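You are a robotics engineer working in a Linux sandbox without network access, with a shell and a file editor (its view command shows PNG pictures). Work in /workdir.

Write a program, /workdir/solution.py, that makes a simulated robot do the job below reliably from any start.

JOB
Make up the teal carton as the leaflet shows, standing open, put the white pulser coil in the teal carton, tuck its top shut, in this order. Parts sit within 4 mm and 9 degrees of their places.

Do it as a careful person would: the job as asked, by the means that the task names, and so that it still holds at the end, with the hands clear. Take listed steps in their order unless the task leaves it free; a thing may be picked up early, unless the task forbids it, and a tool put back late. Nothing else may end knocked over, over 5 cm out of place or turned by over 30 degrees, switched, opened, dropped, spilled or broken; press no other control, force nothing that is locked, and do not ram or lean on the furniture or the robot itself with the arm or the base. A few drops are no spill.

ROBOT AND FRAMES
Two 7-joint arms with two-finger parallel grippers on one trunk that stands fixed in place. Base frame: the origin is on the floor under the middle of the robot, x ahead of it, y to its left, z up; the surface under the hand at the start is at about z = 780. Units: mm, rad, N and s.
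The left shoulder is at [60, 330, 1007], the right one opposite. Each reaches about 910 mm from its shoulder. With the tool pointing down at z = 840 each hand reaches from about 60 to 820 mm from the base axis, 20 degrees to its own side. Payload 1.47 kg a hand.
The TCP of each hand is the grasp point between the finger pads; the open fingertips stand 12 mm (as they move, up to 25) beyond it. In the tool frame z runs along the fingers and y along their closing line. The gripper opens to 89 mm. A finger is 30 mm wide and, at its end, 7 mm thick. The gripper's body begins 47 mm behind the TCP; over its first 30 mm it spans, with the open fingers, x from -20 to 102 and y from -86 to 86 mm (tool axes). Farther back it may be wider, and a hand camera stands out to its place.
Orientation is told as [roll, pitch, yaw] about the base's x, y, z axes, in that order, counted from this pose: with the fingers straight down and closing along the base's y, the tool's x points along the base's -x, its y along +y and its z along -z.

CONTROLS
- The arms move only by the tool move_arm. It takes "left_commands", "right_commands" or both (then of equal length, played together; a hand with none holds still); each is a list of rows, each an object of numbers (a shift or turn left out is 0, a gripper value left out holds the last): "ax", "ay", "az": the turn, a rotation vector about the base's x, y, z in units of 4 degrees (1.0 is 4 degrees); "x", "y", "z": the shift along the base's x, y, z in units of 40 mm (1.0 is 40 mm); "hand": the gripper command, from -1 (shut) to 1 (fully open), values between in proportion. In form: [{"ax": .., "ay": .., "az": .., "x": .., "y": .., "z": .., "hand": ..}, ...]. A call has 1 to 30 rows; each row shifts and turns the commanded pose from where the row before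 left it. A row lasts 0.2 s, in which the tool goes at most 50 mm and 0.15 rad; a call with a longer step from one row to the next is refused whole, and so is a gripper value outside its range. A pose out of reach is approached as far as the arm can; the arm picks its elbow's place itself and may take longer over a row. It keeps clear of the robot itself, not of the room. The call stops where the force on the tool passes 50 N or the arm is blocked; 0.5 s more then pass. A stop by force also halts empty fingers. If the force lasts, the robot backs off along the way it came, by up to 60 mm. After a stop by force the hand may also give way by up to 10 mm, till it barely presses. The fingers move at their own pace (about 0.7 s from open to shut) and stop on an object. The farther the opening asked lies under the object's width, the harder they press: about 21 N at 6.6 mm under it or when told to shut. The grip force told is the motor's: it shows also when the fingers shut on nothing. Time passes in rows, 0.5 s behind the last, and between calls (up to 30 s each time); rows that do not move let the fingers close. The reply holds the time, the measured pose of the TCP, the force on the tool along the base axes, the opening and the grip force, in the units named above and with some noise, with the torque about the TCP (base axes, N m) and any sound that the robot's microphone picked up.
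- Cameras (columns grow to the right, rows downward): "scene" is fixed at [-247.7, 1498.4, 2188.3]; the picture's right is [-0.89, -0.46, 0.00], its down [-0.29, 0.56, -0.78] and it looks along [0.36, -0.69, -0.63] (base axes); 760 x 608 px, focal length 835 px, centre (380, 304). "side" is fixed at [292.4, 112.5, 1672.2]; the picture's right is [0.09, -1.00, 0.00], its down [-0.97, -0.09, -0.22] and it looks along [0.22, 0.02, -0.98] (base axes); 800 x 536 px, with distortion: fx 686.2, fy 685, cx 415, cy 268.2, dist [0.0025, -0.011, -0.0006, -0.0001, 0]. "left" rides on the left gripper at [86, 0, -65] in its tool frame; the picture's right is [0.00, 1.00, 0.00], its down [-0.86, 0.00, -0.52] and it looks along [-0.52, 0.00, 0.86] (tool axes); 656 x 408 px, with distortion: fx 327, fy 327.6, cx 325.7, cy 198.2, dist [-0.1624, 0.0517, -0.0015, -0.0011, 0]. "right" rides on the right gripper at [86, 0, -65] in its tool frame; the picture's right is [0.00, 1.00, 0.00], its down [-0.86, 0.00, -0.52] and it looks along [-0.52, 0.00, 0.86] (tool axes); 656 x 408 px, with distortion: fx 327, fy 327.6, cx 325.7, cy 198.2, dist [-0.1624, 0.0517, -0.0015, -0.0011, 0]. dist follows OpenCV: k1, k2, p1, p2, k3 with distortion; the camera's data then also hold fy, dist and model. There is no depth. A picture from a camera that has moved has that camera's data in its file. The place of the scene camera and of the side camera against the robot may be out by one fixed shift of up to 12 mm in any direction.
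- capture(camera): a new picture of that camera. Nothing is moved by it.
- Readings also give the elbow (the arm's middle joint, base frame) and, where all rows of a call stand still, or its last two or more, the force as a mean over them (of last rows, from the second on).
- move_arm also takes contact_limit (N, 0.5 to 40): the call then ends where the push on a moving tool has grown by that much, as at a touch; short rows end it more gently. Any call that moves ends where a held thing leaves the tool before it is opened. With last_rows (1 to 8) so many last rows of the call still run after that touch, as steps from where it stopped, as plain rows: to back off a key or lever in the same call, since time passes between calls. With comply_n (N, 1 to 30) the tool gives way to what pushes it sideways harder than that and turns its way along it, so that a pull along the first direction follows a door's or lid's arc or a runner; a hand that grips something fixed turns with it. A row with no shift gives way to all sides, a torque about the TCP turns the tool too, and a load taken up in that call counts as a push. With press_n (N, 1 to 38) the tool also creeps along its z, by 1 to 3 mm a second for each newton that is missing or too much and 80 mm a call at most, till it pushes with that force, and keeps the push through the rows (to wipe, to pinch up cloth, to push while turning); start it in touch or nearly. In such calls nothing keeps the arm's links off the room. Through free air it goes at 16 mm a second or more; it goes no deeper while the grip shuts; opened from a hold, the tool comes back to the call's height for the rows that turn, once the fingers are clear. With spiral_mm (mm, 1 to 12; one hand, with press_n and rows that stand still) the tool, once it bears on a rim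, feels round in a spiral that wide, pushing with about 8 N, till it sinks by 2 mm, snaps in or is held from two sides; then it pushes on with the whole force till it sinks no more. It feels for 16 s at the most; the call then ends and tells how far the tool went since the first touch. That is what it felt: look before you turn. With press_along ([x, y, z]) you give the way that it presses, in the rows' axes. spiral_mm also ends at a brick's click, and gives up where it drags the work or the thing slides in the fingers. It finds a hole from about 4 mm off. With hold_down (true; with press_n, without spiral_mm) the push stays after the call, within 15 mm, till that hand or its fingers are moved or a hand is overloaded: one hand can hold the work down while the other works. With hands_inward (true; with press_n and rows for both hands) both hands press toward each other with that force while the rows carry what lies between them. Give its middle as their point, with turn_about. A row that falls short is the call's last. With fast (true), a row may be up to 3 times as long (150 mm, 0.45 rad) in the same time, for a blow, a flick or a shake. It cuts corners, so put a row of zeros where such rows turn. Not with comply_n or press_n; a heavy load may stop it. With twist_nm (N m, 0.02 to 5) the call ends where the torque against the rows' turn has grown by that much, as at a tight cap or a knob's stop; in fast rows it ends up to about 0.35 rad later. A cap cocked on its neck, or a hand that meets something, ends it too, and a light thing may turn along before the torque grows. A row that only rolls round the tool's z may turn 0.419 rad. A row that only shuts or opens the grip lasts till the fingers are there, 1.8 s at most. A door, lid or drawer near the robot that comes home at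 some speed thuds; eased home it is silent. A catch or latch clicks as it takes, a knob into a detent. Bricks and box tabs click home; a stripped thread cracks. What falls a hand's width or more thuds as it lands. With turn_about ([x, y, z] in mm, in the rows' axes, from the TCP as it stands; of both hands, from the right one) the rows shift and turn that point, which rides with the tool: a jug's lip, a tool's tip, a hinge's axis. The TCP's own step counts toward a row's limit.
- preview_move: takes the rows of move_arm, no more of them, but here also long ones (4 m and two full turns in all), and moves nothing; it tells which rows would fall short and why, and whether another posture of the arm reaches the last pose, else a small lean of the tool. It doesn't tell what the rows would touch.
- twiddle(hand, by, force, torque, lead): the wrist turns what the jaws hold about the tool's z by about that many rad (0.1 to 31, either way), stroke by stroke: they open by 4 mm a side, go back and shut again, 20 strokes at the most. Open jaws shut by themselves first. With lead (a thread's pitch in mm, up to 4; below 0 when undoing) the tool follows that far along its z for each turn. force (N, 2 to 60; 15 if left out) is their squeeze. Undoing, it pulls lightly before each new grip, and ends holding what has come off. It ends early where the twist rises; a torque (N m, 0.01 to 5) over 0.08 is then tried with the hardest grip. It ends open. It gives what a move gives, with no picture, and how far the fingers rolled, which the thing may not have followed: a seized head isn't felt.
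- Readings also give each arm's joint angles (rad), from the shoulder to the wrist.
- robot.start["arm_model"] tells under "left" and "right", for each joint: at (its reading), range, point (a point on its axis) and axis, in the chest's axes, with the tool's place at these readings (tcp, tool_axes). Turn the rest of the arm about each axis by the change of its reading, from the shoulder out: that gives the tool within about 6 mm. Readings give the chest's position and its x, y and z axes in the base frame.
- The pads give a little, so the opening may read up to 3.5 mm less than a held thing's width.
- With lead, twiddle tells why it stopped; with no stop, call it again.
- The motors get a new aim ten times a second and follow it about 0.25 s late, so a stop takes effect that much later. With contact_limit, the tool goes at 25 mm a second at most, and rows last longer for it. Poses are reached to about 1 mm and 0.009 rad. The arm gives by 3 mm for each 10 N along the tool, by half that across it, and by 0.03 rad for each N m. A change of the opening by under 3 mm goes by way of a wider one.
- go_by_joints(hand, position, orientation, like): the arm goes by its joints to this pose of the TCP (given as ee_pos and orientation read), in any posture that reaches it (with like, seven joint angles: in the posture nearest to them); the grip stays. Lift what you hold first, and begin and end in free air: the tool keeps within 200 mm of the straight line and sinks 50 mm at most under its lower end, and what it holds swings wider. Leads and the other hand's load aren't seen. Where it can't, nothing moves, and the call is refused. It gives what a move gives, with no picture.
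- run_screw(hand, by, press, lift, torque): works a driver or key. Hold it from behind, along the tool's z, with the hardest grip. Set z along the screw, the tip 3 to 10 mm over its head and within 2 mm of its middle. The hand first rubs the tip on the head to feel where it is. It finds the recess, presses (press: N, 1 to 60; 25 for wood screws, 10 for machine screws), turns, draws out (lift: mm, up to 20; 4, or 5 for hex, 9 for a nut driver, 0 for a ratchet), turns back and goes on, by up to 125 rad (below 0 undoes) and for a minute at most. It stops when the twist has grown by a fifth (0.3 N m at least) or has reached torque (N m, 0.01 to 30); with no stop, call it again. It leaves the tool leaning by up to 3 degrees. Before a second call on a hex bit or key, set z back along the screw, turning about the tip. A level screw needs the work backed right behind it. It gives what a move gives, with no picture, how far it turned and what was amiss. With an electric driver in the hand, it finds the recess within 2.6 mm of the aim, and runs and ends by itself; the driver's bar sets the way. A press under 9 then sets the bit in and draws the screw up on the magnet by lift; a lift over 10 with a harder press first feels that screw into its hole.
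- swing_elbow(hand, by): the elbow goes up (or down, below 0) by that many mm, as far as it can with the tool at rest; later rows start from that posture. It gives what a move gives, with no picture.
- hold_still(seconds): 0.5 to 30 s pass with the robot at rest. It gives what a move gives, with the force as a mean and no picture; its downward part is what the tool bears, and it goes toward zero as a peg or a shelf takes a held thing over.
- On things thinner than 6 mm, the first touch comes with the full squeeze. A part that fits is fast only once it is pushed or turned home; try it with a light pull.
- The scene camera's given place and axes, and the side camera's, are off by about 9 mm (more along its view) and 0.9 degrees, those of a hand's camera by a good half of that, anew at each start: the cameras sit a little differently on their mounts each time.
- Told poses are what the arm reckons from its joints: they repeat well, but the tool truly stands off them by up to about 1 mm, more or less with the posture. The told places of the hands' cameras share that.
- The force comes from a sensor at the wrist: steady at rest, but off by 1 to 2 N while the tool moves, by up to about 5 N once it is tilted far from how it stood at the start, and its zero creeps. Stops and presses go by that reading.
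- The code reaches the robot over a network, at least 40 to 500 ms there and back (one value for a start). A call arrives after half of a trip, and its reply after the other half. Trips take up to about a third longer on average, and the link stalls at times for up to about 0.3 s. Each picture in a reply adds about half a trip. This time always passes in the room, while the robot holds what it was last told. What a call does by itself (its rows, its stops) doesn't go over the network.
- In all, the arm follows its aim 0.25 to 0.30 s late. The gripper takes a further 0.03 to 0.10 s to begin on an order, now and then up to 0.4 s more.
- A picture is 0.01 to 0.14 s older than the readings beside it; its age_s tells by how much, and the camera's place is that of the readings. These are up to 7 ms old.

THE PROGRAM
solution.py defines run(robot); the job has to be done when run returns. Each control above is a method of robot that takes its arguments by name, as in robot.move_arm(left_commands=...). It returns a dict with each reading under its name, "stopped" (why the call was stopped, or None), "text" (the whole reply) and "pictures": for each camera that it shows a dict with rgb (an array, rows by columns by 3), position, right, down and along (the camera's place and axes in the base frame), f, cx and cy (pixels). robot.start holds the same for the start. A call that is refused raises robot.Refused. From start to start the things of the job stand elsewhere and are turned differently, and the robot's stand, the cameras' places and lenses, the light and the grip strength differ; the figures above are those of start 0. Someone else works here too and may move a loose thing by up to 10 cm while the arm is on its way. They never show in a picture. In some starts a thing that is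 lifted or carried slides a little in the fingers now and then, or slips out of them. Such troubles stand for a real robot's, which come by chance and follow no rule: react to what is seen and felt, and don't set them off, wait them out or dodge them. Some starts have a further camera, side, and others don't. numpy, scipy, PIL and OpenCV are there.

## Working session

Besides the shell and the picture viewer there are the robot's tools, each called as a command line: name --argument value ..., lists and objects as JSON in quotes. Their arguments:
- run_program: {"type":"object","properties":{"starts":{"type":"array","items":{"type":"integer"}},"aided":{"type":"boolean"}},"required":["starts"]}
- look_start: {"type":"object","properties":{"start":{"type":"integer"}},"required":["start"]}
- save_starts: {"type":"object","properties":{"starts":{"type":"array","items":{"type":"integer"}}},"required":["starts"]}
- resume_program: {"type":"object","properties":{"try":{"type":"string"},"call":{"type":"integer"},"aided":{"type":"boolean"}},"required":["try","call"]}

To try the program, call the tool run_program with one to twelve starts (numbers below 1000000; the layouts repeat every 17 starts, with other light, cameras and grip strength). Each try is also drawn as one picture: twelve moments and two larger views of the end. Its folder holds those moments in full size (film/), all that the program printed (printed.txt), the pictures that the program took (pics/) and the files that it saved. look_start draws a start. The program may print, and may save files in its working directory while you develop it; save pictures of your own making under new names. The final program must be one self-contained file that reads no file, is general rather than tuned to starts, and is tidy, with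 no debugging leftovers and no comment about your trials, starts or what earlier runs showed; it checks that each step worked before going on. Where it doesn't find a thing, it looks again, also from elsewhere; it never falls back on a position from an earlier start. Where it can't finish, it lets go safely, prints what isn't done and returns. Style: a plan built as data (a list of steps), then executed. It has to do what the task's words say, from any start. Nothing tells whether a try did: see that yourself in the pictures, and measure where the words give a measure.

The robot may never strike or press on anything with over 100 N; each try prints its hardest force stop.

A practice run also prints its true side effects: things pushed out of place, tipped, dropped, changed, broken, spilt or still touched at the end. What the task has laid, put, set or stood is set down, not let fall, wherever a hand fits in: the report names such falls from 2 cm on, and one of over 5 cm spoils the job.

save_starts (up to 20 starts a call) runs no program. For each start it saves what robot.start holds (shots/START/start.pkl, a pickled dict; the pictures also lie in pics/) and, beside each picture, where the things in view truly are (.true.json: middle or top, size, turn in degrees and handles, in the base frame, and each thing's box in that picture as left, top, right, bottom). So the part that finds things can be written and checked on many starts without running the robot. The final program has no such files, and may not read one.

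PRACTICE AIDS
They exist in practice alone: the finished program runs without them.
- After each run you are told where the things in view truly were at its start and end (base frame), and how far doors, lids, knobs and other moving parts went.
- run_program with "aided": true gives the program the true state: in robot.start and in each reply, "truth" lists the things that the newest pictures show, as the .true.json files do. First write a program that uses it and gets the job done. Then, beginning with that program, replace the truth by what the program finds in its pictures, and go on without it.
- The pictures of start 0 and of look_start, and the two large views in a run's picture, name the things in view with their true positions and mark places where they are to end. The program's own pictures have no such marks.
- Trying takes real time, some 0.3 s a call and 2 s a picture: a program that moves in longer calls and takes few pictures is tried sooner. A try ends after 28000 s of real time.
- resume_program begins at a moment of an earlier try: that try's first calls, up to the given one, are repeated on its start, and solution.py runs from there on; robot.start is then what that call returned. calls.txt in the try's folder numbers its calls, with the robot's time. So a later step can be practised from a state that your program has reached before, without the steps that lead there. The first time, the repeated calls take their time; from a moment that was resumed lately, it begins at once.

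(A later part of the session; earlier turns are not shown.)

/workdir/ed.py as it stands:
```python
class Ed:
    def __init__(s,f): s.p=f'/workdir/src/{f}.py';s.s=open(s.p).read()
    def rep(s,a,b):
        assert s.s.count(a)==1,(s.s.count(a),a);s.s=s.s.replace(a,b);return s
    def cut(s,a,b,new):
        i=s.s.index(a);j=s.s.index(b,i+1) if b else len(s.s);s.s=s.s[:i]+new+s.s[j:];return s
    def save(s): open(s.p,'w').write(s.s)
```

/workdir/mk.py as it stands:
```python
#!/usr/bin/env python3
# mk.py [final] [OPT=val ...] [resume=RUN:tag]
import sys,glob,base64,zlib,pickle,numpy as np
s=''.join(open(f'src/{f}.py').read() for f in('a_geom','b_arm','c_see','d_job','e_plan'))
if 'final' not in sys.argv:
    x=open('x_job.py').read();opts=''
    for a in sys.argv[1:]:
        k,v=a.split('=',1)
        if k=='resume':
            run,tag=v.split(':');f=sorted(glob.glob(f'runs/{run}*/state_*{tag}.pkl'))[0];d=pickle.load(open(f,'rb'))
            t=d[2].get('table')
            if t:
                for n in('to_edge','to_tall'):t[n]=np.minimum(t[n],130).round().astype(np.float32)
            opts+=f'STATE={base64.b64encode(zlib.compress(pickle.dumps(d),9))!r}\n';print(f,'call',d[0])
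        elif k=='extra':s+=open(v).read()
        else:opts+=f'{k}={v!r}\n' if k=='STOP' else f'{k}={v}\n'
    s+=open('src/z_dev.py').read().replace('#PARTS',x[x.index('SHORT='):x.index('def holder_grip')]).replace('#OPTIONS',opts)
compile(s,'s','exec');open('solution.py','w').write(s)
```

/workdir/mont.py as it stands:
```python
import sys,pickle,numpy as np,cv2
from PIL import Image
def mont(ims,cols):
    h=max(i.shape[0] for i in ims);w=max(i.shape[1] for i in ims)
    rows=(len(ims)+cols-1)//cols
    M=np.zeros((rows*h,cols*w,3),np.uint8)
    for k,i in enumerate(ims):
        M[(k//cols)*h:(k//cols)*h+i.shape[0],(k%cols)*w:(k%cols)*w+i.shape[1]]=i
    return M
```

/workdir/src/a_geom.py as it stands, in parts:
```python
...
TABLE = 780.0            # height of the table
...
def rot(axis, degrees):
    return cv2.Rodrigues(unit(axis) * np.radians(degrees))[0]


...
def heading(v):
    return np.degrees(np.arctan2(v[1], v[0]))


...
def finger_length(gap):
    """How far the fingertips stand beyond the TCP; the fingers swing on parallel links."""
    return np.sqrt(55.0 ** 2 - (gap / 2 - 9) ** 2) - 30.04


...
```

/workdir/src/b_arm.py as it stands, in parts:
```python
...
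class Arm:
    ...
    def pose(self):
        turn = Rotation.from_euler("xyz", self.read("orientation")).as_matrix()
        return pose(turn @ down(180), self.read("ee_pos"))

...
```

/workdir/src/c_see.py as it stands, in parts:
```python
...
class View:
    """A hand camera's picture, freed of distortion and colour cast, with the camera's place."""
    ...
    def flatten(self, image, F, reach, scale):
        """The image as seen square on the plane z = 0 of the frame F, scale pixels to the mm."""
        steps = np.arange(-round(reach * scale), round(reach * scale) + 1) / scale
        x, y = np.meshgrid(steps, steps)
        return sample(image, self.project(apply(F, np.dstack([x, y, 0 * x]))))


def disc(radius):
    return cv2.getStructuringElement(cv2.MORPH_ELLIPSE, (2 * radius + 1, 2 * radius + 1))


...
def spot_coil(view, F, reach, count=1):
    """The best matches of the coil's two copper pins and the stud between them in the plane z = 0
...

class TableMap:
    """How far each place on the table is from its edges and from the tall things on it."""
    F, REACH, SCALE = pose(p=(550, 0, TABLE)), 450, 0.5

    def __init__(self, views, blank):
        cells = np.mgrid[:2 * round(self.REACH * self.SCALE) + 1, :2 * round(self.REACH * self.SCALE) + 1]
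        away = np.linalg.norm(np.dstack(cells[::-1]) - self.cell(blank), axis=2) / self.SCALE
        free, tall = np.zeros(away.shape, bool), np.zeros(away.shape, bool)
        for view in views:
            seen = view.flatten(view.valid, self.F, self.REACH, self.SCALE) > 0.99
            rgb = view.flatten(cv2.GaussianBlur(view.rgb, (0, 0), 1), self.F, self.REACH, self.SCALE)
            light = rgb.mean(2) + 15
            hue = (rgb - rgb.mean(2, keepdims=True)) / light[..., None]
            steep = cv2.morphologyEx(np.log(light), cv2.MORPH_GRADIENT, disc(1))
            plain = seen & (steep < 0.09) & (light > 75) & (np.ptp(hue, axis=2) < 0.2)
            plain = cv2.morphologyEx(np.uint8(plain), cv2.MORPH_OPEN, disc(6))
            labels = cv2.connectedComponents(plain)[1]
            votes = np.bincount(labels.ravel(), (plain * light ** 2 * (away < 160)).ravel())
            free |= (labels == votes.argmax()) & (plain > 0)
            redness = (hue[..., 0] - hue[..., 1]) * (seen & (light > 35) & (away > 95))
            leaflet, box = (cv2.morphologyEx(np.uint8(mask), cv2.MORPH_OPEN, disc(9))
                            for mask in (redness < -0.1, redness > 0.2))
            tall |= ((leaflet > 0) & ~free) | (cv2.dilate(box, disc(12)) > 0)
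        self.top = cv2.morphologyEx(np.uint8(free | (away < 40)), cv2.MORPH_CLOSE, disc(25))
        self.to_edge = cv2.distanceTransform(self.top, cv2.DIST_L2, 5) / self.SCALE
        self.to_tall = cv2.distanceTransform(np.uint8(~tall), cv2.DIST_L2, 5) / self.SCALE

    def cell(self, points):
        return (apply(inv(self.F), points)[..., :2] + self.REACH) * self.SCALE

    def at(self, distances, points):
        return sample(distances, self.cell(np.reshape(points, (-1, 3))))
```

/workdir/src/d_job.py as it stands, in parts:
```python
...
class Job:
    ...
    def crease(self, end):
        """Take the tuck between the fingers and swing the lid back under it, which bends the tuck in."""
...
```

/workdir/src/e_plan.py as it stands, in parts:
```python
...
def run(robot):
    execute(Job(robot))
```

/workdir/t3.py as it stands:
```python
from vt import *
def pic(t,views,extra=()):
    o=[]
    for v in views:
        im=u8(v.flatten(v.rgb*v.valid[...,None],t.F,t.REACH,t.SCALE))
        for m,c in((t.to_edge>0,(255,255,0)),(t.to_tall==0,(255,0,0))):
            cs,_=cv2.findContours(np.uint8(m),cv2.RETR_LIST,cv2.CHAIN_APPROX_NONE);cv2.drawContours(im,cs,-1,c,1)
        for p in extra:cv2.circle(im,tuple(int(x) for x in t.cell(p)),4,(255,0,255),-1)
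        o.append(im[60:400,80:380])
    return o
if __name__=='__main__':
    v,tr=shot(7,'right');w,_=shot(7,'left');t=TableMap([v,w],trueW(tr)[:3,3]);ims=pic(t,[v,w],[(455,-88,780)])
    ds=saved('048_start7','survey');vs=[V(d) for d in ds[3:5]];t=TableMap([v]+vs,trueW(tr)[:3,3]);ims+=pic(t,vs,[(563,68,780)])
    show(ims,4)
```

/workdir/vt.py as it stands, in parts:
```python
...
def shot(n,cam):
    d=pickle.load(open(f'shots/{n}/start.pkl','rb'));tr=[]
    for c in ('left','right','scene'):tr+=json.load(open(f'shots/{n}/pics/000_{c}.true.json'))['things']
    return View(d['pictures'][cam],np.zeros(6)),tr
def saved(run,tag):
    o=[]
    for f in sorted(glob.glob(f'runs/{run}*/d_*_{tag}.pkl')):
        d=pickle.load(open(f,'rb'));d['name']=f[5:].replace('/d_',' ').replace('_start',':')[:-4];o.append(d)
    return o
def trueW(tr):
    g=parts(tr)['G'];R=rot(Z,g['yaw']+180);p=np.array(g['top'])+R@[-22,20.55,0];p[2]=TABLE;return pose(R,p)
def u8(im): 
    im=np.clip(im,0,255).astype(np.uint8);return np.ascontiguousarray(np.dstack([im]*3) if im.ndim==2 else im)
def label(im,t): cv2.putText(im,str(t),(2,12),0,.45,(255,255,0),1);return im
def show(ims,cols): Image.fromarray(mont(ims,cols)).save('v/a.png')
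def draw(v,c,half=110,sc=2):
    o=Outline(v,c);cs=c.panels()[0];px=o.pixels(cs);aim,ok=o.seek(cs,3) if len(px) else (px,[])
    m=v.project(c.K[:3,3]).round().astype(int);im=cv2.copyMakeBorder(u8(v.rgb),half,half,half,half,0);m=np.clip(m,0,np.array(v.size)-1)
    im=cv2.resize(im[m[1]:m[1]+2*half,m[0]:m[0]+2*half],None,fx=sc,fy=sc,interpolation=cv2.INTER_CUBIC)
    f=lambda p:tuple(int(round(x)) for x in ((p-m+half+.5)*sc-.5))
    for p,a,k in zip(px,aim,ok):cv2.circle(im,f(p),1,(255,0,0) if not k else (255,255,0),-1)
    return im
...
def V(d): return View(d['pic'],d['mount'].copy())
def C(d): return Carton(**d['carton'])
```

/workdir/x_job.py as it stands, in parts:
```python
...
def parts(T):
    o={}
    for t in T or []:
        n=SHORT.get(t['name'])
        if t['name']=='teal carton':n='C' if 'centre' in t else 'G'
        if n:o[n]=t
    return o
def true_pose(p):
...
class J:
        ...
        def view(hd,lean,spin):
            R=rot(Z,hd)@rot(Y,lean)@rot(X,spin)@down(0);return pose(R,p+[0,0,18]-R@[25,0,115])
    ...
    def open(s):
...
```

View /workdir/v/a.png

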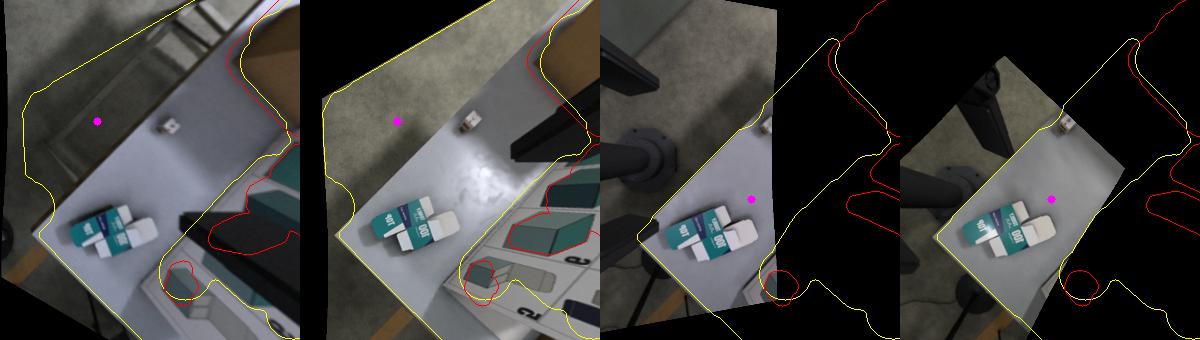

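```bash
cd /workdir && cat > t4.py <<'E'
from vt import *
def comps(view,blank):
    self=TableMap.__new__(TableMap)
    cells = np.mgrid[:451,:451];away=np.linalg.norm(np.dstack(cells[::-1]) - self.cell(blank), axis=2) / self.SCALE
    seen = view.flatten(view.valid, self.F, self.REACH, self.SCALE) > 0.99
    rgb = view.flatten(cv2.GaussianBlur(view.rgb, (0, 0), 1), self.F, self.REACH, self.SCALE)
    light = rgb.mean(2) + 15
    hue = (rgb - rgb.mean(2, keepdims=True)) / light[..., None]
    steep = cv2.morphologyEx(np.log(light), cv2.MORPH_GRADIENT, disc(1))
    plain = seen & (steep < 0.09) & (light > 75) & (np.ptp(hue, axis=2) < 0.2)
    plain = cv2.morphologyEx(np.uint8(plain), cv2.MORPH_OPEN, disc(6))
    labels = cv2.connectedComponents(plain)[1]
    return labels,plain,light,hue,away,steep,cells
sets=[(n,c,shot(n,c)[0],trueW(shot(n,c)[1])[:3,3]) for n in range(17) for c in('right','left')]
for run in('048_start0','048_start4','048_start7','048_start9','044_start1'):
    n=int(run[9:]);sets+=[(n,'run',V(d),trueW(shot(n,'right')[1])[:3,3]) for d in saved(run,'survey')[3:5]]
for n,c,v,b in sets:
    labels,plain,light,hue,away,steep,cells=comps(v,b)
    x,y=cells[1]*2+100,cells[0]*2-450
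    d=(x-520)*.73+(y+63)*.68 if n==7 else x-425
    o=[]
    v2=np.bincount(labels.ravel(),(plain*light**2*(away<160)).ravel())
    for l in np.argsort(-v2)[:3]:
        if v2[l]<.15*v2.max():continue
        m=(labels==l);o.append(f"{'FLOOR' if (d[m]<-15).mean()>.1 else 't'} {v2[l]/v2.max():.2f} L{np.median(light[m]):.0f} y{np.median((hue[...,0]-hue[...,2])[m]):.2f} s{np.median(steep[m]):.3f} d{away[m].min():.0f}")
    if any('FLOOR' in k for k in o) or c=='run' and n<5 or not v2.max():print(n,c,' | '.join(o))
E
python3 t4.py
```

```text
7 left FLOOR 1.00 L146 y0.02 s0.020 d44
0 run t 1.00 L153 y-0.05 s0.011 d49
0 run t 1.00 L188 y-0.04 s0.012 d49
4 run t 1.00 L155 y-0.04 s0.013 d56
4 run t 1.00 L183 y-0.03 s0.012 d54
9 run FLOOR 1.00 L153 y-0.02 s0.021 d56
1 run FLOOR 1.00 L143 y-0.01 s0.011 d51
1 run t 1.00 L171 y-0.01 s0.017 d53 | t 0.58 L165 y-0.01 s0.016 d51
```

```bash
cd /workdir && python3 - <<'E'
from ed import Ed
e=Ed('c_see')
e.cut('class TableMap:','    def cell(self','''class TableMap:
    """How far each place on the table is from its edges and from the tall things on it."""
    F, REACH, SCALE = pose(p=(550, 0, TABLE)), 450, 0.5

    def __init__(self, views, blank):
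        cells = np.mgrid[:2 * round(self.REACH * self.SCALE) + 1, :2 * round(self.REACH * self.SCALE) + 1]
        places = (np.dstack(cells[::-1]) - self.cell(blank)) / self.SCALE
        away = np.linalg.norm(places, axis=2)
        free, tall, slopes = np.zeros(away.shape, bool), np.zeros(away.shape, bool), np.zeros(places.shape)
        for view in views:
            seen = view.flatten(view.valid, self.F, self.REACH, self.SCALE) > 0.99
            rgb = view.flatten(cv2.GaussianBlur(view.rgb, (0, 0), 1), self.F, self.REACH, self.SCALE)
            light = rgb.mean(2) + 15
            hue = (rgb - rgb.mean(2, keepdims=True)) / light[..., None]
            steep = cv2.morphologyEx(np.log(light), cv2.MORPH_GRADIENT, disc(1))
            plain = seen & (steep < 0.09) & (light > 75) & (np.ptp(hue, axis=2) < 0.2)
            plain = cv2.morphologyEx(np.uint8(plain), cv2.MORPH_OPEN, disc(6))
            labels = cv2.connectedComponents(plain)[1]
            votes = np.bincount(labels.ravel(), (plain * light ** 2 * (away < 160)).ravel())
            free |= (labels == votes.argmax()) & (plain > 0)
            redness = (hue[..., 0] - hue[..., 1]) * (seen & (light > 35) & (away > 95))
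            leaflet, box = (cv2.morphologyEx(np.uint8(mask), cv2.MORPH_OPEN, disc(9))
                            for mask in (redness < -0.1, redness > 0.2))
            tall |= ((leaflet > 0) & ~free) | (cv2.dilate(box, disc(12)) > 0)
            slope = np.dstack(np.gradient(np.log(rgb[..., 2] + 15))[::-1]) * seen[..., None]
            slopes += slope / np.maximum(np.linalg.norm(slope, axis=2, keepdims=True), 0.06)
        top = cv2.morphologyEx(np.uint8(free | (away < 40)), cv2.MORPH_CLOSE, disc(25))
        _, yaw, behind_front = max((self.edge(places, slopes, yaw) for yaw in range(-60, 61)), key=lambda e: e[0])
        behind_left = self.edge(places, slopes * (places @ rot(Z, yaw)[:2, 0] < 130)[..., None], yaw - 90)[2]
        self.to_edge = cv2.distanceTransform(top * behind_front * behind_left, cv2.DIST_L2, 5) / self.SCALE
        self.to_tall = cv2.distanceTransform(np.uint8(~tall), cv2.DIST_L2, 5) / self.SCALE

    @staticmethod
    def edge(places, slopes, yaw):
        """The clearest line across that heading where floor gives way to table, short of the blank:
        its strength, the heading, and the cells behind it."""
        way = rot(Z, yaw)[:2, 0]
        ahead = places @ way
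        strength, lines = np.histogram(ahead, np.arange(-330, -40, 2), weights=slopes @ way)
        strength = np.convolve(strength, (1, 2, 1), "same")
        return strength.max(), yaw, ahead > lines[strength.argmax()]

''').save()
E
cat > t5.py <<'E'
from t3 import *
ims=[];t0=time.time()
sets=[(n,[shot(n,'right')[0],shot(n,'left')[0]]) for n in range(17)]
for run in('048_start0','048_start4','048_start7','048_start9','044_start1'):
    n=int(run[9:]);sets+=[(n,[shot(n,'right')[0]]+[V(d) for d in saved(run,'survey')[3:5]])]
for n,vs in sets:
    t=TableMap(vs,trueW(shot(n,'right')[1])[:3,3]);ims.append(label(cv2.resize(pic(t,vs[1:2])[0],None,fx=.6,fy=.6,interpolation=cv2.INTER_AREA),n))
print(time.time()-t0);show(ims,8)
E
python3 t5.py
```

```text
17.048784732818604
```

View /workdir/v/a.png

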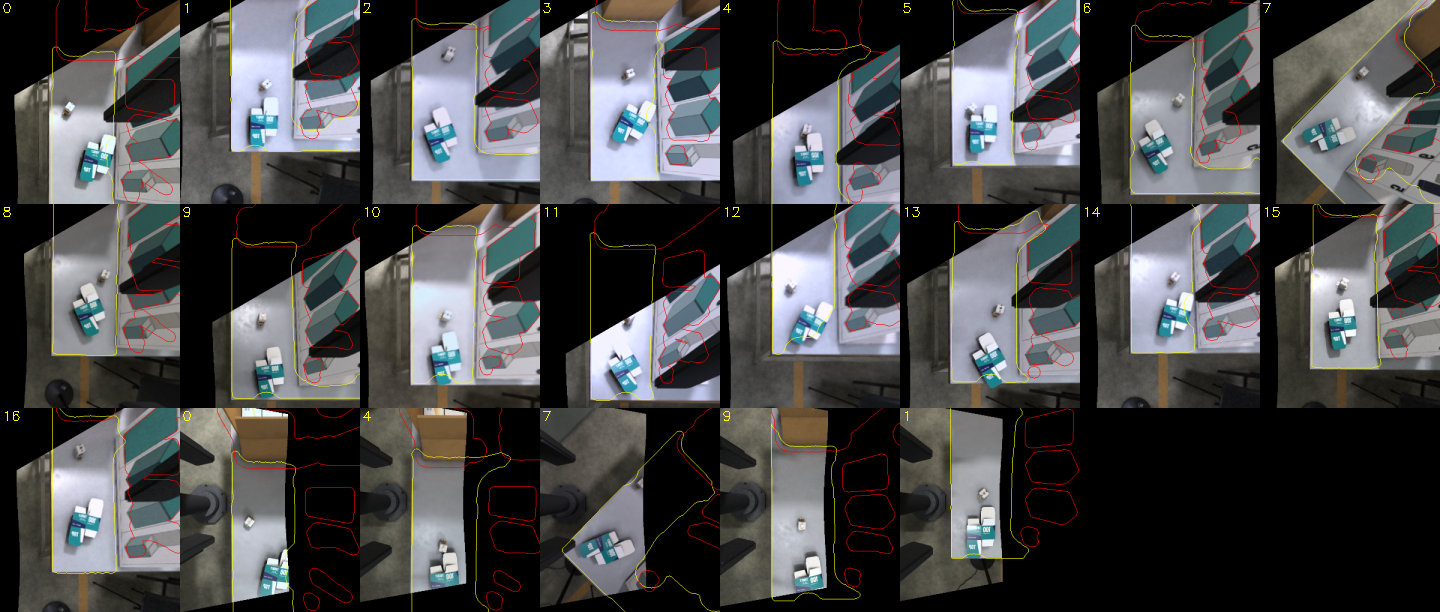

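```bash
cd /workdir && ./mk.py
```

```text
(no output)
```

run_program --starts '[7,9,5,2]' --aided true

```text
start 7: the program ran to its end; ended at 335 s after 220 calls; force stops 0; side effects: teal carton is still touched; teal carton  back is still touched; picture: runs/049_start7/film.png
truly, at the start (base frame, mm): white pulser coil middle [592.0, -78.0, 790.0], turned 136.0 degrees; teal carton top [508.0, 138.0, 819.0], turned -113.0 degrees; top tuck middle [406.0, 133.0, 802.0], turned to 0.0 degrees (shut 90.0, open 0.0); top far-side dust flap middle [459.0, 157.0, 800.0], turned to 0.0 degrees (shut 90.0, open 0.0); top lid middle [431.0, 123.0, 802.0], turned to 0.0 degrees (shut 90.0, open 0.0); carton panel middle [489.0, 146.0, 800.0], turned to 6.0 degrees (shut 0.0, open 90.0); carton panel middle [472.0, 105.0, 802.0], turned to 6.0 degrees (shut 0.0, open 90.0); bottom far-side dust flap middle [519.0, 134.0, 799.0], turned to 0.0 degrees (shut 90.0, open 0.0); blank rest middle [482.0, 128.0, 789.0], turned -23.0 degrees; bottom lid middle [530.0, 129.0, 796.0], turned to -0.0 degrees (shut 90.0, open 0.0); bottom label-side dust flap middle [502.0, 92.0, 799.0], turned to -0.0 degrees (shut 90.0, open 0.0); bottom tuck middle [556.0, 118.0, 796.0], turned to -0.0 degrees (shut 90.0, open 0.0); carton leaflet middle [753.0, 154.0, 913.0], turned -47.0 degrees; back box flap middle [784.0, -127.0, 915.0], turned to -18.0 degrees (shut 90.0, open -18.0)
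truly, at the end (base frame, mm): teal carton middle [542.0, 61.0, 803.0], turned -75.0 degrees; white pulser coil middle [561.0, 65.0, 792.0], turned 14.0 degrees; teal carton top [563.0, 67.0, 783.0], turned -75.0 degrees; carton panel middle [558.0, 88.0, 803.0], turned to 88.6 degrees (shut 0.0, open 90.0); top far-side dust flap middle [561.0, 77.0, 827.0], turned to 78.5 degrees (shut 90.0, open 0.0); bottom far-side dust flap middle [559.0, 77.0, 781.0], turned to 89.2 degrees (shut 90.0, open 0.0); carton panel middle [585.0, 71.0, 803.0], turned to 88.6 degrees (shut 0.0, open 90.0); bottom lid middle [563.0, 67.0, 780.0], turned to 90.0 degrees (shut 90.0, open 0.0); top label-side dust flap middle [566.0, 55.0, 823.0], turned to 100.0 degrees (shut 90.0, open 0.0); bottom tuck middle [584.0, 72.0, 787.0], turned to 89.5 degrees (shut 90.0, open 0.0); top lid middle [571.0, 68.0, 843.0], turned to 41.1 degrees (shut 90.0, open 0.0); bottom label-side dust flap middle [568.0, 56.0, 781.0], turned to 89.2 degrees (shut 90.0, open 0.0); top tuck middle [556.0, 64.0, 851.0], turned to 130.0 degrees (shut 90.0, open 0.0); side panel middle [569.0, 45.0, 803.0], turned to 88.6 degrees (shut 0.0, open 90.0); blank rest middle [482.0, 128.0, 789.0], turned -23.0 degrees; carton leaflet middle [753.0, 154.0, 913.0], turned -47.0 degrees
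truly, parts that move: top tuck turns from 90 (shut) to 0 (open) degrees: 0 at the start, 0 to 130 on the way, 130 at the end; top far-side dust flap turns from 90 (shut) to 0 (open) degrees: 0 at the start, 0 to 100 on the way, 78.5 at the end; top lid turns from 90 (shut) to 0 (open) degrees: 0 at the start, -90.7 to 77.5 on the way, 41.1 at the end; carton panel turns from 0 (shut) to 90 (open) degrees: 6 at the start, 6 to 6 on the way, 6 at the end; carton panel turns from 0 (shut) to 90 (open) degrees: 6 at the start, 6 to 6 on the way, 6 at the end; bottom far-side dust flap turns from 90 (shut) to 0 (open) degrees: 0 at the start, 0 to 100 on the way, 89.2 at the end; bottom lid turns from 90 (shut) to 0 (open) degrees: -0 at the start, -60.1 to 90 on the way, 90 at the end; bottom label-side dust flap turns from 90 (shut) to 0 (open) degrees: -0 at the start, -0 to 99 on the way, 89.2 at the end
2 survey: spot [563.  68.] 14 mount [-0.8  2.8 -0.2] coil err [0.7 0.3]
52 lift_tube: q0.70 [  5  -1   0   0 -10   0]
60 square: q0.99 [0 2 0 0 0 0]
73 creaseb: saw -27/62 true -28/68
89 tuckb: [V q0.72 was [0.0,-0.3,-0.3,0.2] true [-0.1,0.0,0.4,0.1] 68/67 68/68/86/99 S91] 21.3 F1.4 20.8 F0.6 F-0.2 90/102/89/99
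119 creaset: saw -30/71 true -30/74
142 pick_coil: coil err [-0.  -0.8]
150 put_coil: in K [  2.3 -11.5  -1. ] 0.0 0 seen [ 2.9 -1.6] -78/74/0/-0
179 tuckt: [V q0.77 was [0.3,0.5,-1.1,0.1] true [0.0,0.0,0.9,0.1] 68/71 69/120/86/100 S89] 21.3 F1.8 20.8 F2.7 20.2 F2.1 19.6 F2.0 19.1 F2.3 18.5 F1.6
tuck the top shut: the tuck has not gone in
Not done: tuck the top shut, let go
calls 220 t 335

start 9: the program ran to its end; ended at 343 s after 204 calls; force stops 0; side effects: teal carton is still touched; teal carton  back is still touched; picture: runs/049_start9/film.png
truly, at the start (base frame, mm): white pulser coil middle [530.0, 56.0, 790.0], turned 94.0 degrees; teal carton top [571.0, 212.0, 819.0], turned 171.0 degrees; back box flap middle [565.0, -194.0, 915.0], turned to -18.0 degrees (shut 90.0, open -18.0); top tuck middle [542.0, 311.0, 802.0], turned to 0.0 degrees (shut 90.0, open 0.0); top lid middle [538.0, 283.0, 802.0], turned to 0.0 degrees (shut 90.0, open 0.0); carton panel middle [531.0, 239.0, 802.0], turned to 6.0 degrees (shut 0.0, open 90.0); side panel middle [531.0, 239.0, 799.0], turned to 6.0 degrees (shut 0.0, open 90.0); top far-side dust flap middle [578.0, 265.0, 800.0], turned to 0.0 degrees (shut 90.0, open 0.0); carton panel middle [574.0, 233.0, 800.0], turned to 6.0 degrees (shut 0.0, open 90.0); bottom label-side dust flap middle [524.0, 208.0, 799.0], turned to -0.0 degrees (shut 90.0, open 0.0); left box flap middle [456.0, -280.0, 912.0], turned to -18.0 degrees (shut 90.0, open -18.0); sealed carton middle [495.0, -233.0, 850.0], turned 0.0 degrees; blank rest middle [555.0, 236.0, 789.0], turned -99.0 degrees; sealed carton middle [542.0, -233.0, 850.0], turned 0.0 degrees; bottom far-side dust flap middle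 [570.0, 200.0, 799.0], turned to 0.0 degrees (shut 90.0, open 0.0); bottom lid middle [567.0, 189.0, 796.0], turned to -0.0 degrees (shut 90.0, open 0.0)
truly, at the end (base frame, mm): teal carton middle [451.0, 142.0, 803.0], turned -70.0 degrees; white pulser coil middle [472.0, 146.0, 792.0], turned 1.0 degrees; teal carton top [472.0, 150.0, 783.0], turned -70.0 degrees; carton panel middle [464.0, 172.0, 803.0], turned to 92.3 degrees (shut 0.0, open 90.0); top far-side dust flap middle [469.0, 162.0, 827.0], turned to 82.4 degrees (shut 90.0, open 0.0); bottom far-side dust flap middle [467.0, 161.0, 781.0], turned to 89.2 degrees (shut 90.0, open 0.0); carton panel middle [492.0, 159.0, 803.0], turned to 92.2 degrees (shut 0.0, open 90.0); top label-side dust flap middle [474.0, 140.0, 823.0], turned to 100.0 degrees (shut 90.0, open 0.0); bottom lid middle [472.0, 150.0, 780.0], turned to 89.9 degrees (shut 90.0, open 0.0); bottom tuck middle [491.0, 157.0, 787.0], turned to 96.0 degrees (shut 90.0, open 0.0); top lid middle [479.0, 154.0, 843.0], turned to 40.0 degrees (shut 90.0, open 0.0); bottom label-side dust flap middle [476.0, 141.0, 781.0], turned to 89.2 degrees (shut 90.0, open 0.0); top tuck middle [464.0, 149.0, 852.0], turned to 130.0 degrees (shut 90.0, open 0.0); side panel middle [479.0, 130.0, 803.0], turned to 92.3 degrees (shut 0.0, open 90.0); blank rest middle [556.0, 235.0, 789.0], turned -99.0 degrees; carton leaflet middle [744.0, 62.0, 913.0], turned -92.0 degrees
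truly, parts that move: back box flap turns from 90 (shut) to -18 (open) degrees: -18 at the start, -18 to -18 on the way, -18 at the end; top tuck turns from 90 (shut) to 0 (open) degrees: 0 at the start, 0 to 130 on the way, 130 at the end; top lid turns from 90 (shut) to 0 (open) degrees: 0 at the start, -91.6 to 77.5 on the way, 40 at the end; carton panel turns from 0 (shut) to 90 (open) degrees: 6 at the start, 6 to 6 on the way, 6 at the end; side panel turns from 0 (shut) to 90 (open) degrees: 6 at the start, 6 to 133.8 on the way, 92.3 at the end; top far-side dust flap turns from 90 (shut) to 0 (open) degrees: 0 at the start, 0 to 100 on the way, 82.4 at the end; carton panel turns from 0 (shut) to 90 (open) degrees: 6 at the start, 6 to 6 on the way, 6 at the end; bottom label-side dust flap turns from 90 (shut) to 0 (open) degrees: -0 at the start, -0 to 98.3 on the way, 89.2 at the end
2 survey: spot [473. 152.] 23 mount [ 4.3  2.4 -4.6] coil err [-0.7  0.7]
45 lift_tube: q0.68 [  4   0   0   1 -10   1]
66 creaseb: saw -31/71 true -31/75
82 tuckb: [V q0.73 was [0.2,-0.3,-0.6,-0.5] true [0.3,0.5,0.5,-0.2] 66/76 66/75/86/98 S90] 21.3 F0.2 F0.1 90/101/89/98
110 creaset: saw -32/72 true -32/73
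133 pick_coil: coil err [-0.7  1. ]
141 put_coil: in K [ -0.7 -11.5  -5.1] -15.0 0 seen [-0.5 -5.1] -62/73/0/-0
170 tuckt: [V q0.85 was [0.3,-0.6,-0.6,0.2] true [0.5,0.3,1.1,-0.1] 64/73 64/73/86/100 S92] 21.3 F1.8 20.8 F1.8 20.2 F1.5 19.6 F1.5 19.1 F1.9 18.5 F2.5
tuck the top shut: the tuck has not gone in
Not done: tuck the top shut, let go
calls 204 t 342

start 5: the program ran to its end; ended at 279 s after 162 calls; force stops 0; side effects: none; picture: runs/049_start5/film.png
truly, at the start (base frame, mm): white pulser coil middle [491.0, 32.0, 790.0], turned 44.0 degrees; teal carton top [547.0, 83.0, 819.0], turned -178.0 degrees; back box flap middle [565.0, -294.0, 915.0], turned to -18.0 degrees (shut 90.0, open -18.0); bottom tuck middle [548.0, 32.0, 796.0], turned to -0.0 degrees (shut 90.0, open 0.0); sealed carton middle [495.0, -333.0, 850.0], turned 0.0 degrees; left box flap middle [456.0, -380.0, 912.0], turned to -18.0 degrees (shut 90.0, open -18.0); bottom label-side dust flap middle [502.0, 70.0, 799.0], turned to -0.0 degrees (shut 90.0, open 0.0); sealed carton middle [542.0, -333.0, 850.0], turned 0.0 degrees; bottom lid middle [547.0, 59.0, 796.0], turned to -0.0 degrees (shut 90.0, open 0.0); bottom far-side dust flap middle [548.0, 72.0, 799.0], turned to 0.0 degrees (shut 90.0, open 0.0); carton panel middle [502.0, 103.0, 802.0], turned to 6.0 degrees (shut 0.0, open 90.0); top tuck middle [500.0, 175.0, 802.0], turned to 0.0 degrees (shut 90.0, open 0.0); sealed carton middle [588.0, -333.0, 850.0], turned 0.0 degrees; top lid middle [501.0, 147.0, 802.0], turned to 0.0 degrees (shut 90.0, open 0.0); carton panel middle [546.0, 104.0, 800.0], turned to 6.0 degrees (shut 0.0, open 90.0); sealed carton middle [495.0, -380.0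, 850.0], turned 0.0 degrees
truly, at the end (base frame, mm): teal carton middle [554.0, -64.0, 803.0], turned -88.0 degrees; white pulser coil middle [491.0, 32.0, 790.0], turned 44.0 degrees; teal carton top [577.0, -63.0, 783.0], turned -88.0 degrees; top far-side dust flap middle [577.0, -39.0, 836.0], turned to 0.0 degrees (shut 90.0, open 0.0); top label-side dust flap middle [576.0, -84.0, 836.0], turned to -0.4 degrees (shut 90.0, open 0.0); top lid middle [620.0, -59.0, 832.0], turned to -72.1 degrees (shut 90.0, open 0.0); top tuck middle [639.0, -59.0, 846.0], turned to 74.2 degrees (shut 90.0, open 0.0); carton panel middle [576.0, -40.0, 803.0], turned to 91.9 degrees (shut 0.0, open 90.0); side panel middle [577.0, -84.0, 803.0], turned to 91.9 degrees (shut 0.0, open 90.0); carton panel middle [599.0, -60.0, 803.0], turned to 91.9 degrees (shut 0.0, open 90.0); bottom tuck middle [597.0, -62.0, 787.0], turned to 101.3 degrees (shut 90.0, open 0.0); bottom label-side dust flap middle [578.0, -73.0, 783.0], turned to 97.4 degrees (shut 90.0, open 0.0); bottom far-side dust flap middle [575.0, -51.0, 781.0], turned to 89.4 degrees (shut 90.0, open 0.0); bottom lid middle [577.0, -63.0, 780.0], turned to 90.0 degrees (shut 90.0, open 0.0); carton leaflet middle [742.0, -26.0, 913.0], turned -88.0 degrees; blank rest middle [528.0, 103.0, 789.0], turned -89.0 degrees
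truly, parts that move: back box flap turns from 90 (shut) to -18 (open) degrees: -18 at the start, -18 to -18 on the way, -18 at the end; bottom tuck turns from 90 (shut) to 0 (open) degrees: -0 at the start, -0 to 101.3 on the way, 101.3 at the end; left box flap turns from 90 (shut) to -18 (open) degrees: -18 at the start, -18 to -18 on the way, -18 at the end; bottom label-side dust flap turns from 90 (shut) to 0 (open) degrees: -0 at the start, -0 to 97.4 on the way, 97.4 at the end; bottom lid turns from 90 (shut) to 0 (open) degrees: -0 at the start, -60.8 to 90 on the way, 90 at the end; bottom far-side dust flap turns from 90 (shut) to 0 (open) degrees: 0 at the start, 0 to 100 on the way, 89.4 at the end; carton panel turns from 0 (shut) to 90 (open) degrees: 6 at the start, 6 to 6 on the way, 6 at the end; top tuck turns from 90 (shut) to 0 (open) degrees: 0 at the start, 0 to 78.1 on the way, 74.2 at the end
2 survey: spot [569. -88.] -2 mount [ 2.6 -0.9 -9.3] coil err [1.3 0. ]
53 square: q0.98 [ 0  2  1 -1  0  0]
66 creaseb: saw -33/81 true -33/84
82 tuckb: [V q0.87 was [0.4,-0.1,0.0,0.0] true [-0.0,1.0,1.5,0.1] 66/84 66/84/86/97 S91] 21.3 F0.6 F0.3 90/101/89/97
112 creaset: saw -31/71 true -31/74
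124 stand: q0.05 [ 21   0 -21   0 -34   0]
stand the carton: the carton does not stand where it was put
stand the carton: something is in the way of the carton
stand the carton: something is in the way of the carton
Not done: stand the carton, pick up the coil, put the coil in, steady the carton, fold the top dust flaps, tuck the top shut, let go
calls 162 t 279

start 2: the program ran to its end; ended at 288 s after 171 calls; force stops 0; side effects: none; picture: runs/049_start2/film.png
truly, at the start (base frame, mm): white pulser coil middle [539.0, -125.0, 790.0], turned 17.0 degrees; teal carton top [524.0, 102.0, 819.0], turned 158.0 degrees; top lid middle [508.0, 179.0, 802.0], turned to 0.0 degrees (shut 90.0, open 0.0); top tuck middle [518.0, 204.0, 802.0], turned to 0.0 degrees (shut 90.0, open 0.0); carton panel middle [491.0, 137.0, 802.0], turned to 6.0 degrees (shut 0.0, open 90.0); side panel middle [491.0, 137.0, 799.0], turned to 6.0 degrees (shut 0.0, open 90.0); bottom label-side dust flap middle [478.0, 108.0, 799.0], turned to -0.0 degrees (shut 90.0, open 0.0); top far-side dust flap middle [543.0, 151.0, 800.0], turned to 0.0 degrees (shut 90.0, open 0.0); back box flap middle [565.0, -244.0, 915.0], turned to -18.0 degrees (shut 90.0, open -18.0); carton panel middle [532.0, 121.0, 800.0], turned to 6.0 degrees (shut 0.0, open 90.0); blank rest middle [514.0, 128.0, 789.0], turned -112.0 degrees; left box flap middle [456.0, -330.0, 912.0], turned to -18.0 degrees (shut 90.0, open -18.0); bottom far-side dust flap middle [521.0, 91.0, 799.0], turned to 0.0 degrees (shut 90.0, open 0.0); bottom lid middle [515.0, 80.0, 796.0], turned to -0.0 degrees (shut 90.0, open 0.0); bottom tuck middle [505.0, 54.0, 796.0], turned to -0.0 degrees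 (shut 90.0, open 0.0); sealed carton middle [495.0, -283.0, 850.0], turned 0.0 degrees
truly, at the end (base frame, mm): teal carton middle [456.0, -58.0, 803.0], turned -76.0 degrees; white pulser coil middle [539.0, -125.0, 790.0], turned 17.0 degrees; teal carton top [478.0, -52.0, 783.0], turned -76.0 degrees; top label-side dust flap middle [482.0, -74.0, 836.0], turned to -0.0 degrees (shut 90.0, open 0.0); back box flap middle [565.0, -244.0, 915.0], turned to -18.0 degrees (shut 90.0, open -18.0); side panel middle [484.0, -74.0, 803.0], turned to 90.1 degrees (shut 0.0, open 90.0); top lid middle [519.0, -42.0, 835.0], turned to -63.6 degrees (shut 90.0, open 0.0); top tuck middle [536.0, -38.0, 852.0], turned to 75.5 degrees (shut 90.0, open 0.0); top far-side dust flap middle [474.0, -30.0, 836.0], turned to 0.0 degrees (shut 90.0, open 0.0); carton panel middle [500.0, -47.0, 803.0], turned to 90.1 degrees (shut 0.0, open 90.0); sealed carton middle [542.0, -283.0, 850.0], turned 0.0 degrees; bottom label-side dust flap middle [482.0, -63.0, 782.0], turned to 95.0 degrees (shut 90.0, open 0.0); carton panel middle [473.0, -31.0, 803.0], turned to 90.1 degrees (shut 0.0, open 90.0); bottom tuck middle [498.0, -48.0, 787.0], turned to 101.5 degrees (shut 90.0, open 0.0); bottom lid middle [478.0, -52.0, 780.0], turned to 90.0 degrees (shut 90.0, open 0.0); bottom far-side dust flap middle [474.0, -42.0, 781.0], turned to 89.4 degrees (shut 90.0, open 0.0)
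truly, parts that move: top lid turns from 90 (shut) to 0 (open) degrees: 0 at the start, -95 to 0.2 on the way, -63.6 at the end; top tuck turns from 90 (shut) to 0 (open) degrees: 0 at the start, 0 to 75.5 on the way, 75.5 at the end; carton panel turns from 0 (shut) to 90 (open) degrees: 6 at the start, 6 to 6 on the way, 6 at the end; side panel turns from 0 (shut) to 90 (open) degrees: 6 at the start, 6 to 134.4 on the way, 90.1 at the end; bottom label-side dust flap turns from 90 (shut) to 0 (open) degrees: -0 at the start, -0 to 95.1 on the way, 95 at the end; top far-side dust flap turns from 90 (shut) to 0 (open) degrees: 0 at the start, 0 to 0 on the way, 0 at the end; back box flap turns from 90 (shut) to -18 (open) degrees: -18 at the start, -18 to -18 on the way, -18 at the end; carton panel turns from 0 (shut) to 90 (open) degrees: 6 at the start, 6 to 6 on the way, 6 at the end
2 survey: spot [479. -52.] 14 mount [-0.7 -0.4  0.1] coil err [ 0.3 -0.7]
66 creaseb: saw -30/72 true -29/77
82 tuckb: [V q0.81 was [0.6,0.5,-0.0,-0.1] true [0.4,0.6,0.1,0.3] 63/77 64/77/85/95 S90] 21.3 F0.1 F0.0 90/102/89/95
110 creaset: saw -32/73 true -32/76
pick up the coil: the coil has been moved
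pick up the coil: the coil has been moved
pick up the coil: the coil has been moved
Not done: pick up the coil, put the coil in, steady the carton, fold the top dust flaps, tuck the top shut, let go
calls 171 t 288
```

```bash
cd /workdir && python3 - <<'E'
from vt import *
ims=[]
for d in saved('049_start5','stand')[:2]:
    K=true_pose(parts(d['truth']));print(d['name'],K[:3,3],heading(K[:3,0]),C(d).K[:3,3],d['left'][:3,3]);ims.append(draw(V(d),C(d),150,1))
L=pickle.load(open('runs/049_start5/log.pkl','rb'))
for c,tag,n,k,o in L:
    if 124<=c<=133 and n!='capture':print(c,tag,n,np.array(o['left_ee_pos']),np.array(o['left_contact_force']),o['left_finger_gap'],o['stopped'])
for d in saved('049_start2','pick_coil')[:3]:
    v=V(d);c=parts(d['truth']).get('coil');F=pose(p=(539,-125,799));print(d['name'],d['right'][:3,3],spot_coil(v,F,30)[0][0])
    ims.append(u8(v.flatten(v.rgb,F,50,3))[:300,:300])
show(ims,5)
E
```

```text
049:5 0132_stand [586.  -49.7 803.5] -151.89294639065824 [569. -88. 803.] [573.4  63.9 898. ]
049:5 0134_stand [586.  -49.7 803.5] -151.89294639065824 [569. -88. 803.] [574.   64.2 897.8]
124 lay_back move_arm [570.1 -57.4 957.3] [-0.4 -0.3 -0.4] 45.6 None
125 stand move_arm [570.  -57.5 957.3] [-0.6 -0.7 -0.4] 45.6 None
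126 stand move_arm [569.9 -57.1 856.1] [-0.7 -0.4 -0.9] 45.6 None
127 stand move_arm [569.6 -58.  817. ] [-0.2 -0.4 -0.5] 45.6 None
128 stand move_arm [570.5 -58.6 816.7] [-0.2 -0.6  0.5] 45.6 stopped in row 4 (left hand): the force on the tool changed by as much as was asked; the commanded pose now lies on the row's line, as far along as the tool got
129 stand move_arm [570.3 -58.3 815.5] [-0.5 -0.1 -0.6] 62.4 None
130 stand move_arm [571.8 -17.1 835. ] [-0.5 -0.2 -0.8] 62.4 None
131 stand move_arm [573.4  63.9 898. ] [-0.6  0.  -0.7] 62.4 None
133 stand move_arm [574.   64.2 897.8] [-0.7 -0.6 -0.6] 62.4 None
049:2 0137_pick_coil [ 537.5 -121.1  852.5] 0.10943703353404999
049:2 0143_pick_coil [425.9 -19.3 970. ] 0.33965322375297546
049:2 0145_pick_coil [ 480.  -153.3  919. ] 0.3657818138599396
```

View /workdir/v/a.png

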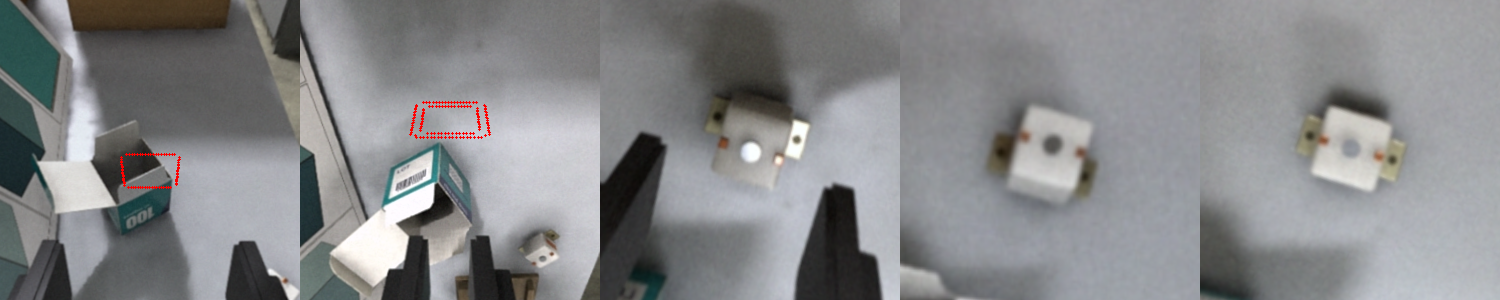

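```bash
cd /workdir
cat > t6.py <<'E'
from vt import *
ims=[]
for run in('044_start1','048_start0','048_start4','049_start7','049_start9','049_start5','049_start2'):
    ds=saved(run,'survey');m=ds[-1]['mount'];row=[]
    for d in ds[:3]:
        v=View(d['pic'],m.copy());T=d['right'];g=d['gaps'][1]
        for s in(-1,1):
            F=T@pose(np.column_stack([Y,Z,X]),(15,s*(g/2+3.5),finger_length(g)))
            im=u8((v.flatten(v.rgb,F,8,6)/255)**.6*255);cv2.line(im,(0,48),(96,48),(255,0,0),1);cv2.line(im,(48-s*21,0),(48-s*21,96),(255,0,0),1);row.append(im)
    ims+=[label(row[0],run[4:])]+row[1:]
show(ims,12)
E
python3 t6.py
```

```text
(no output)
```

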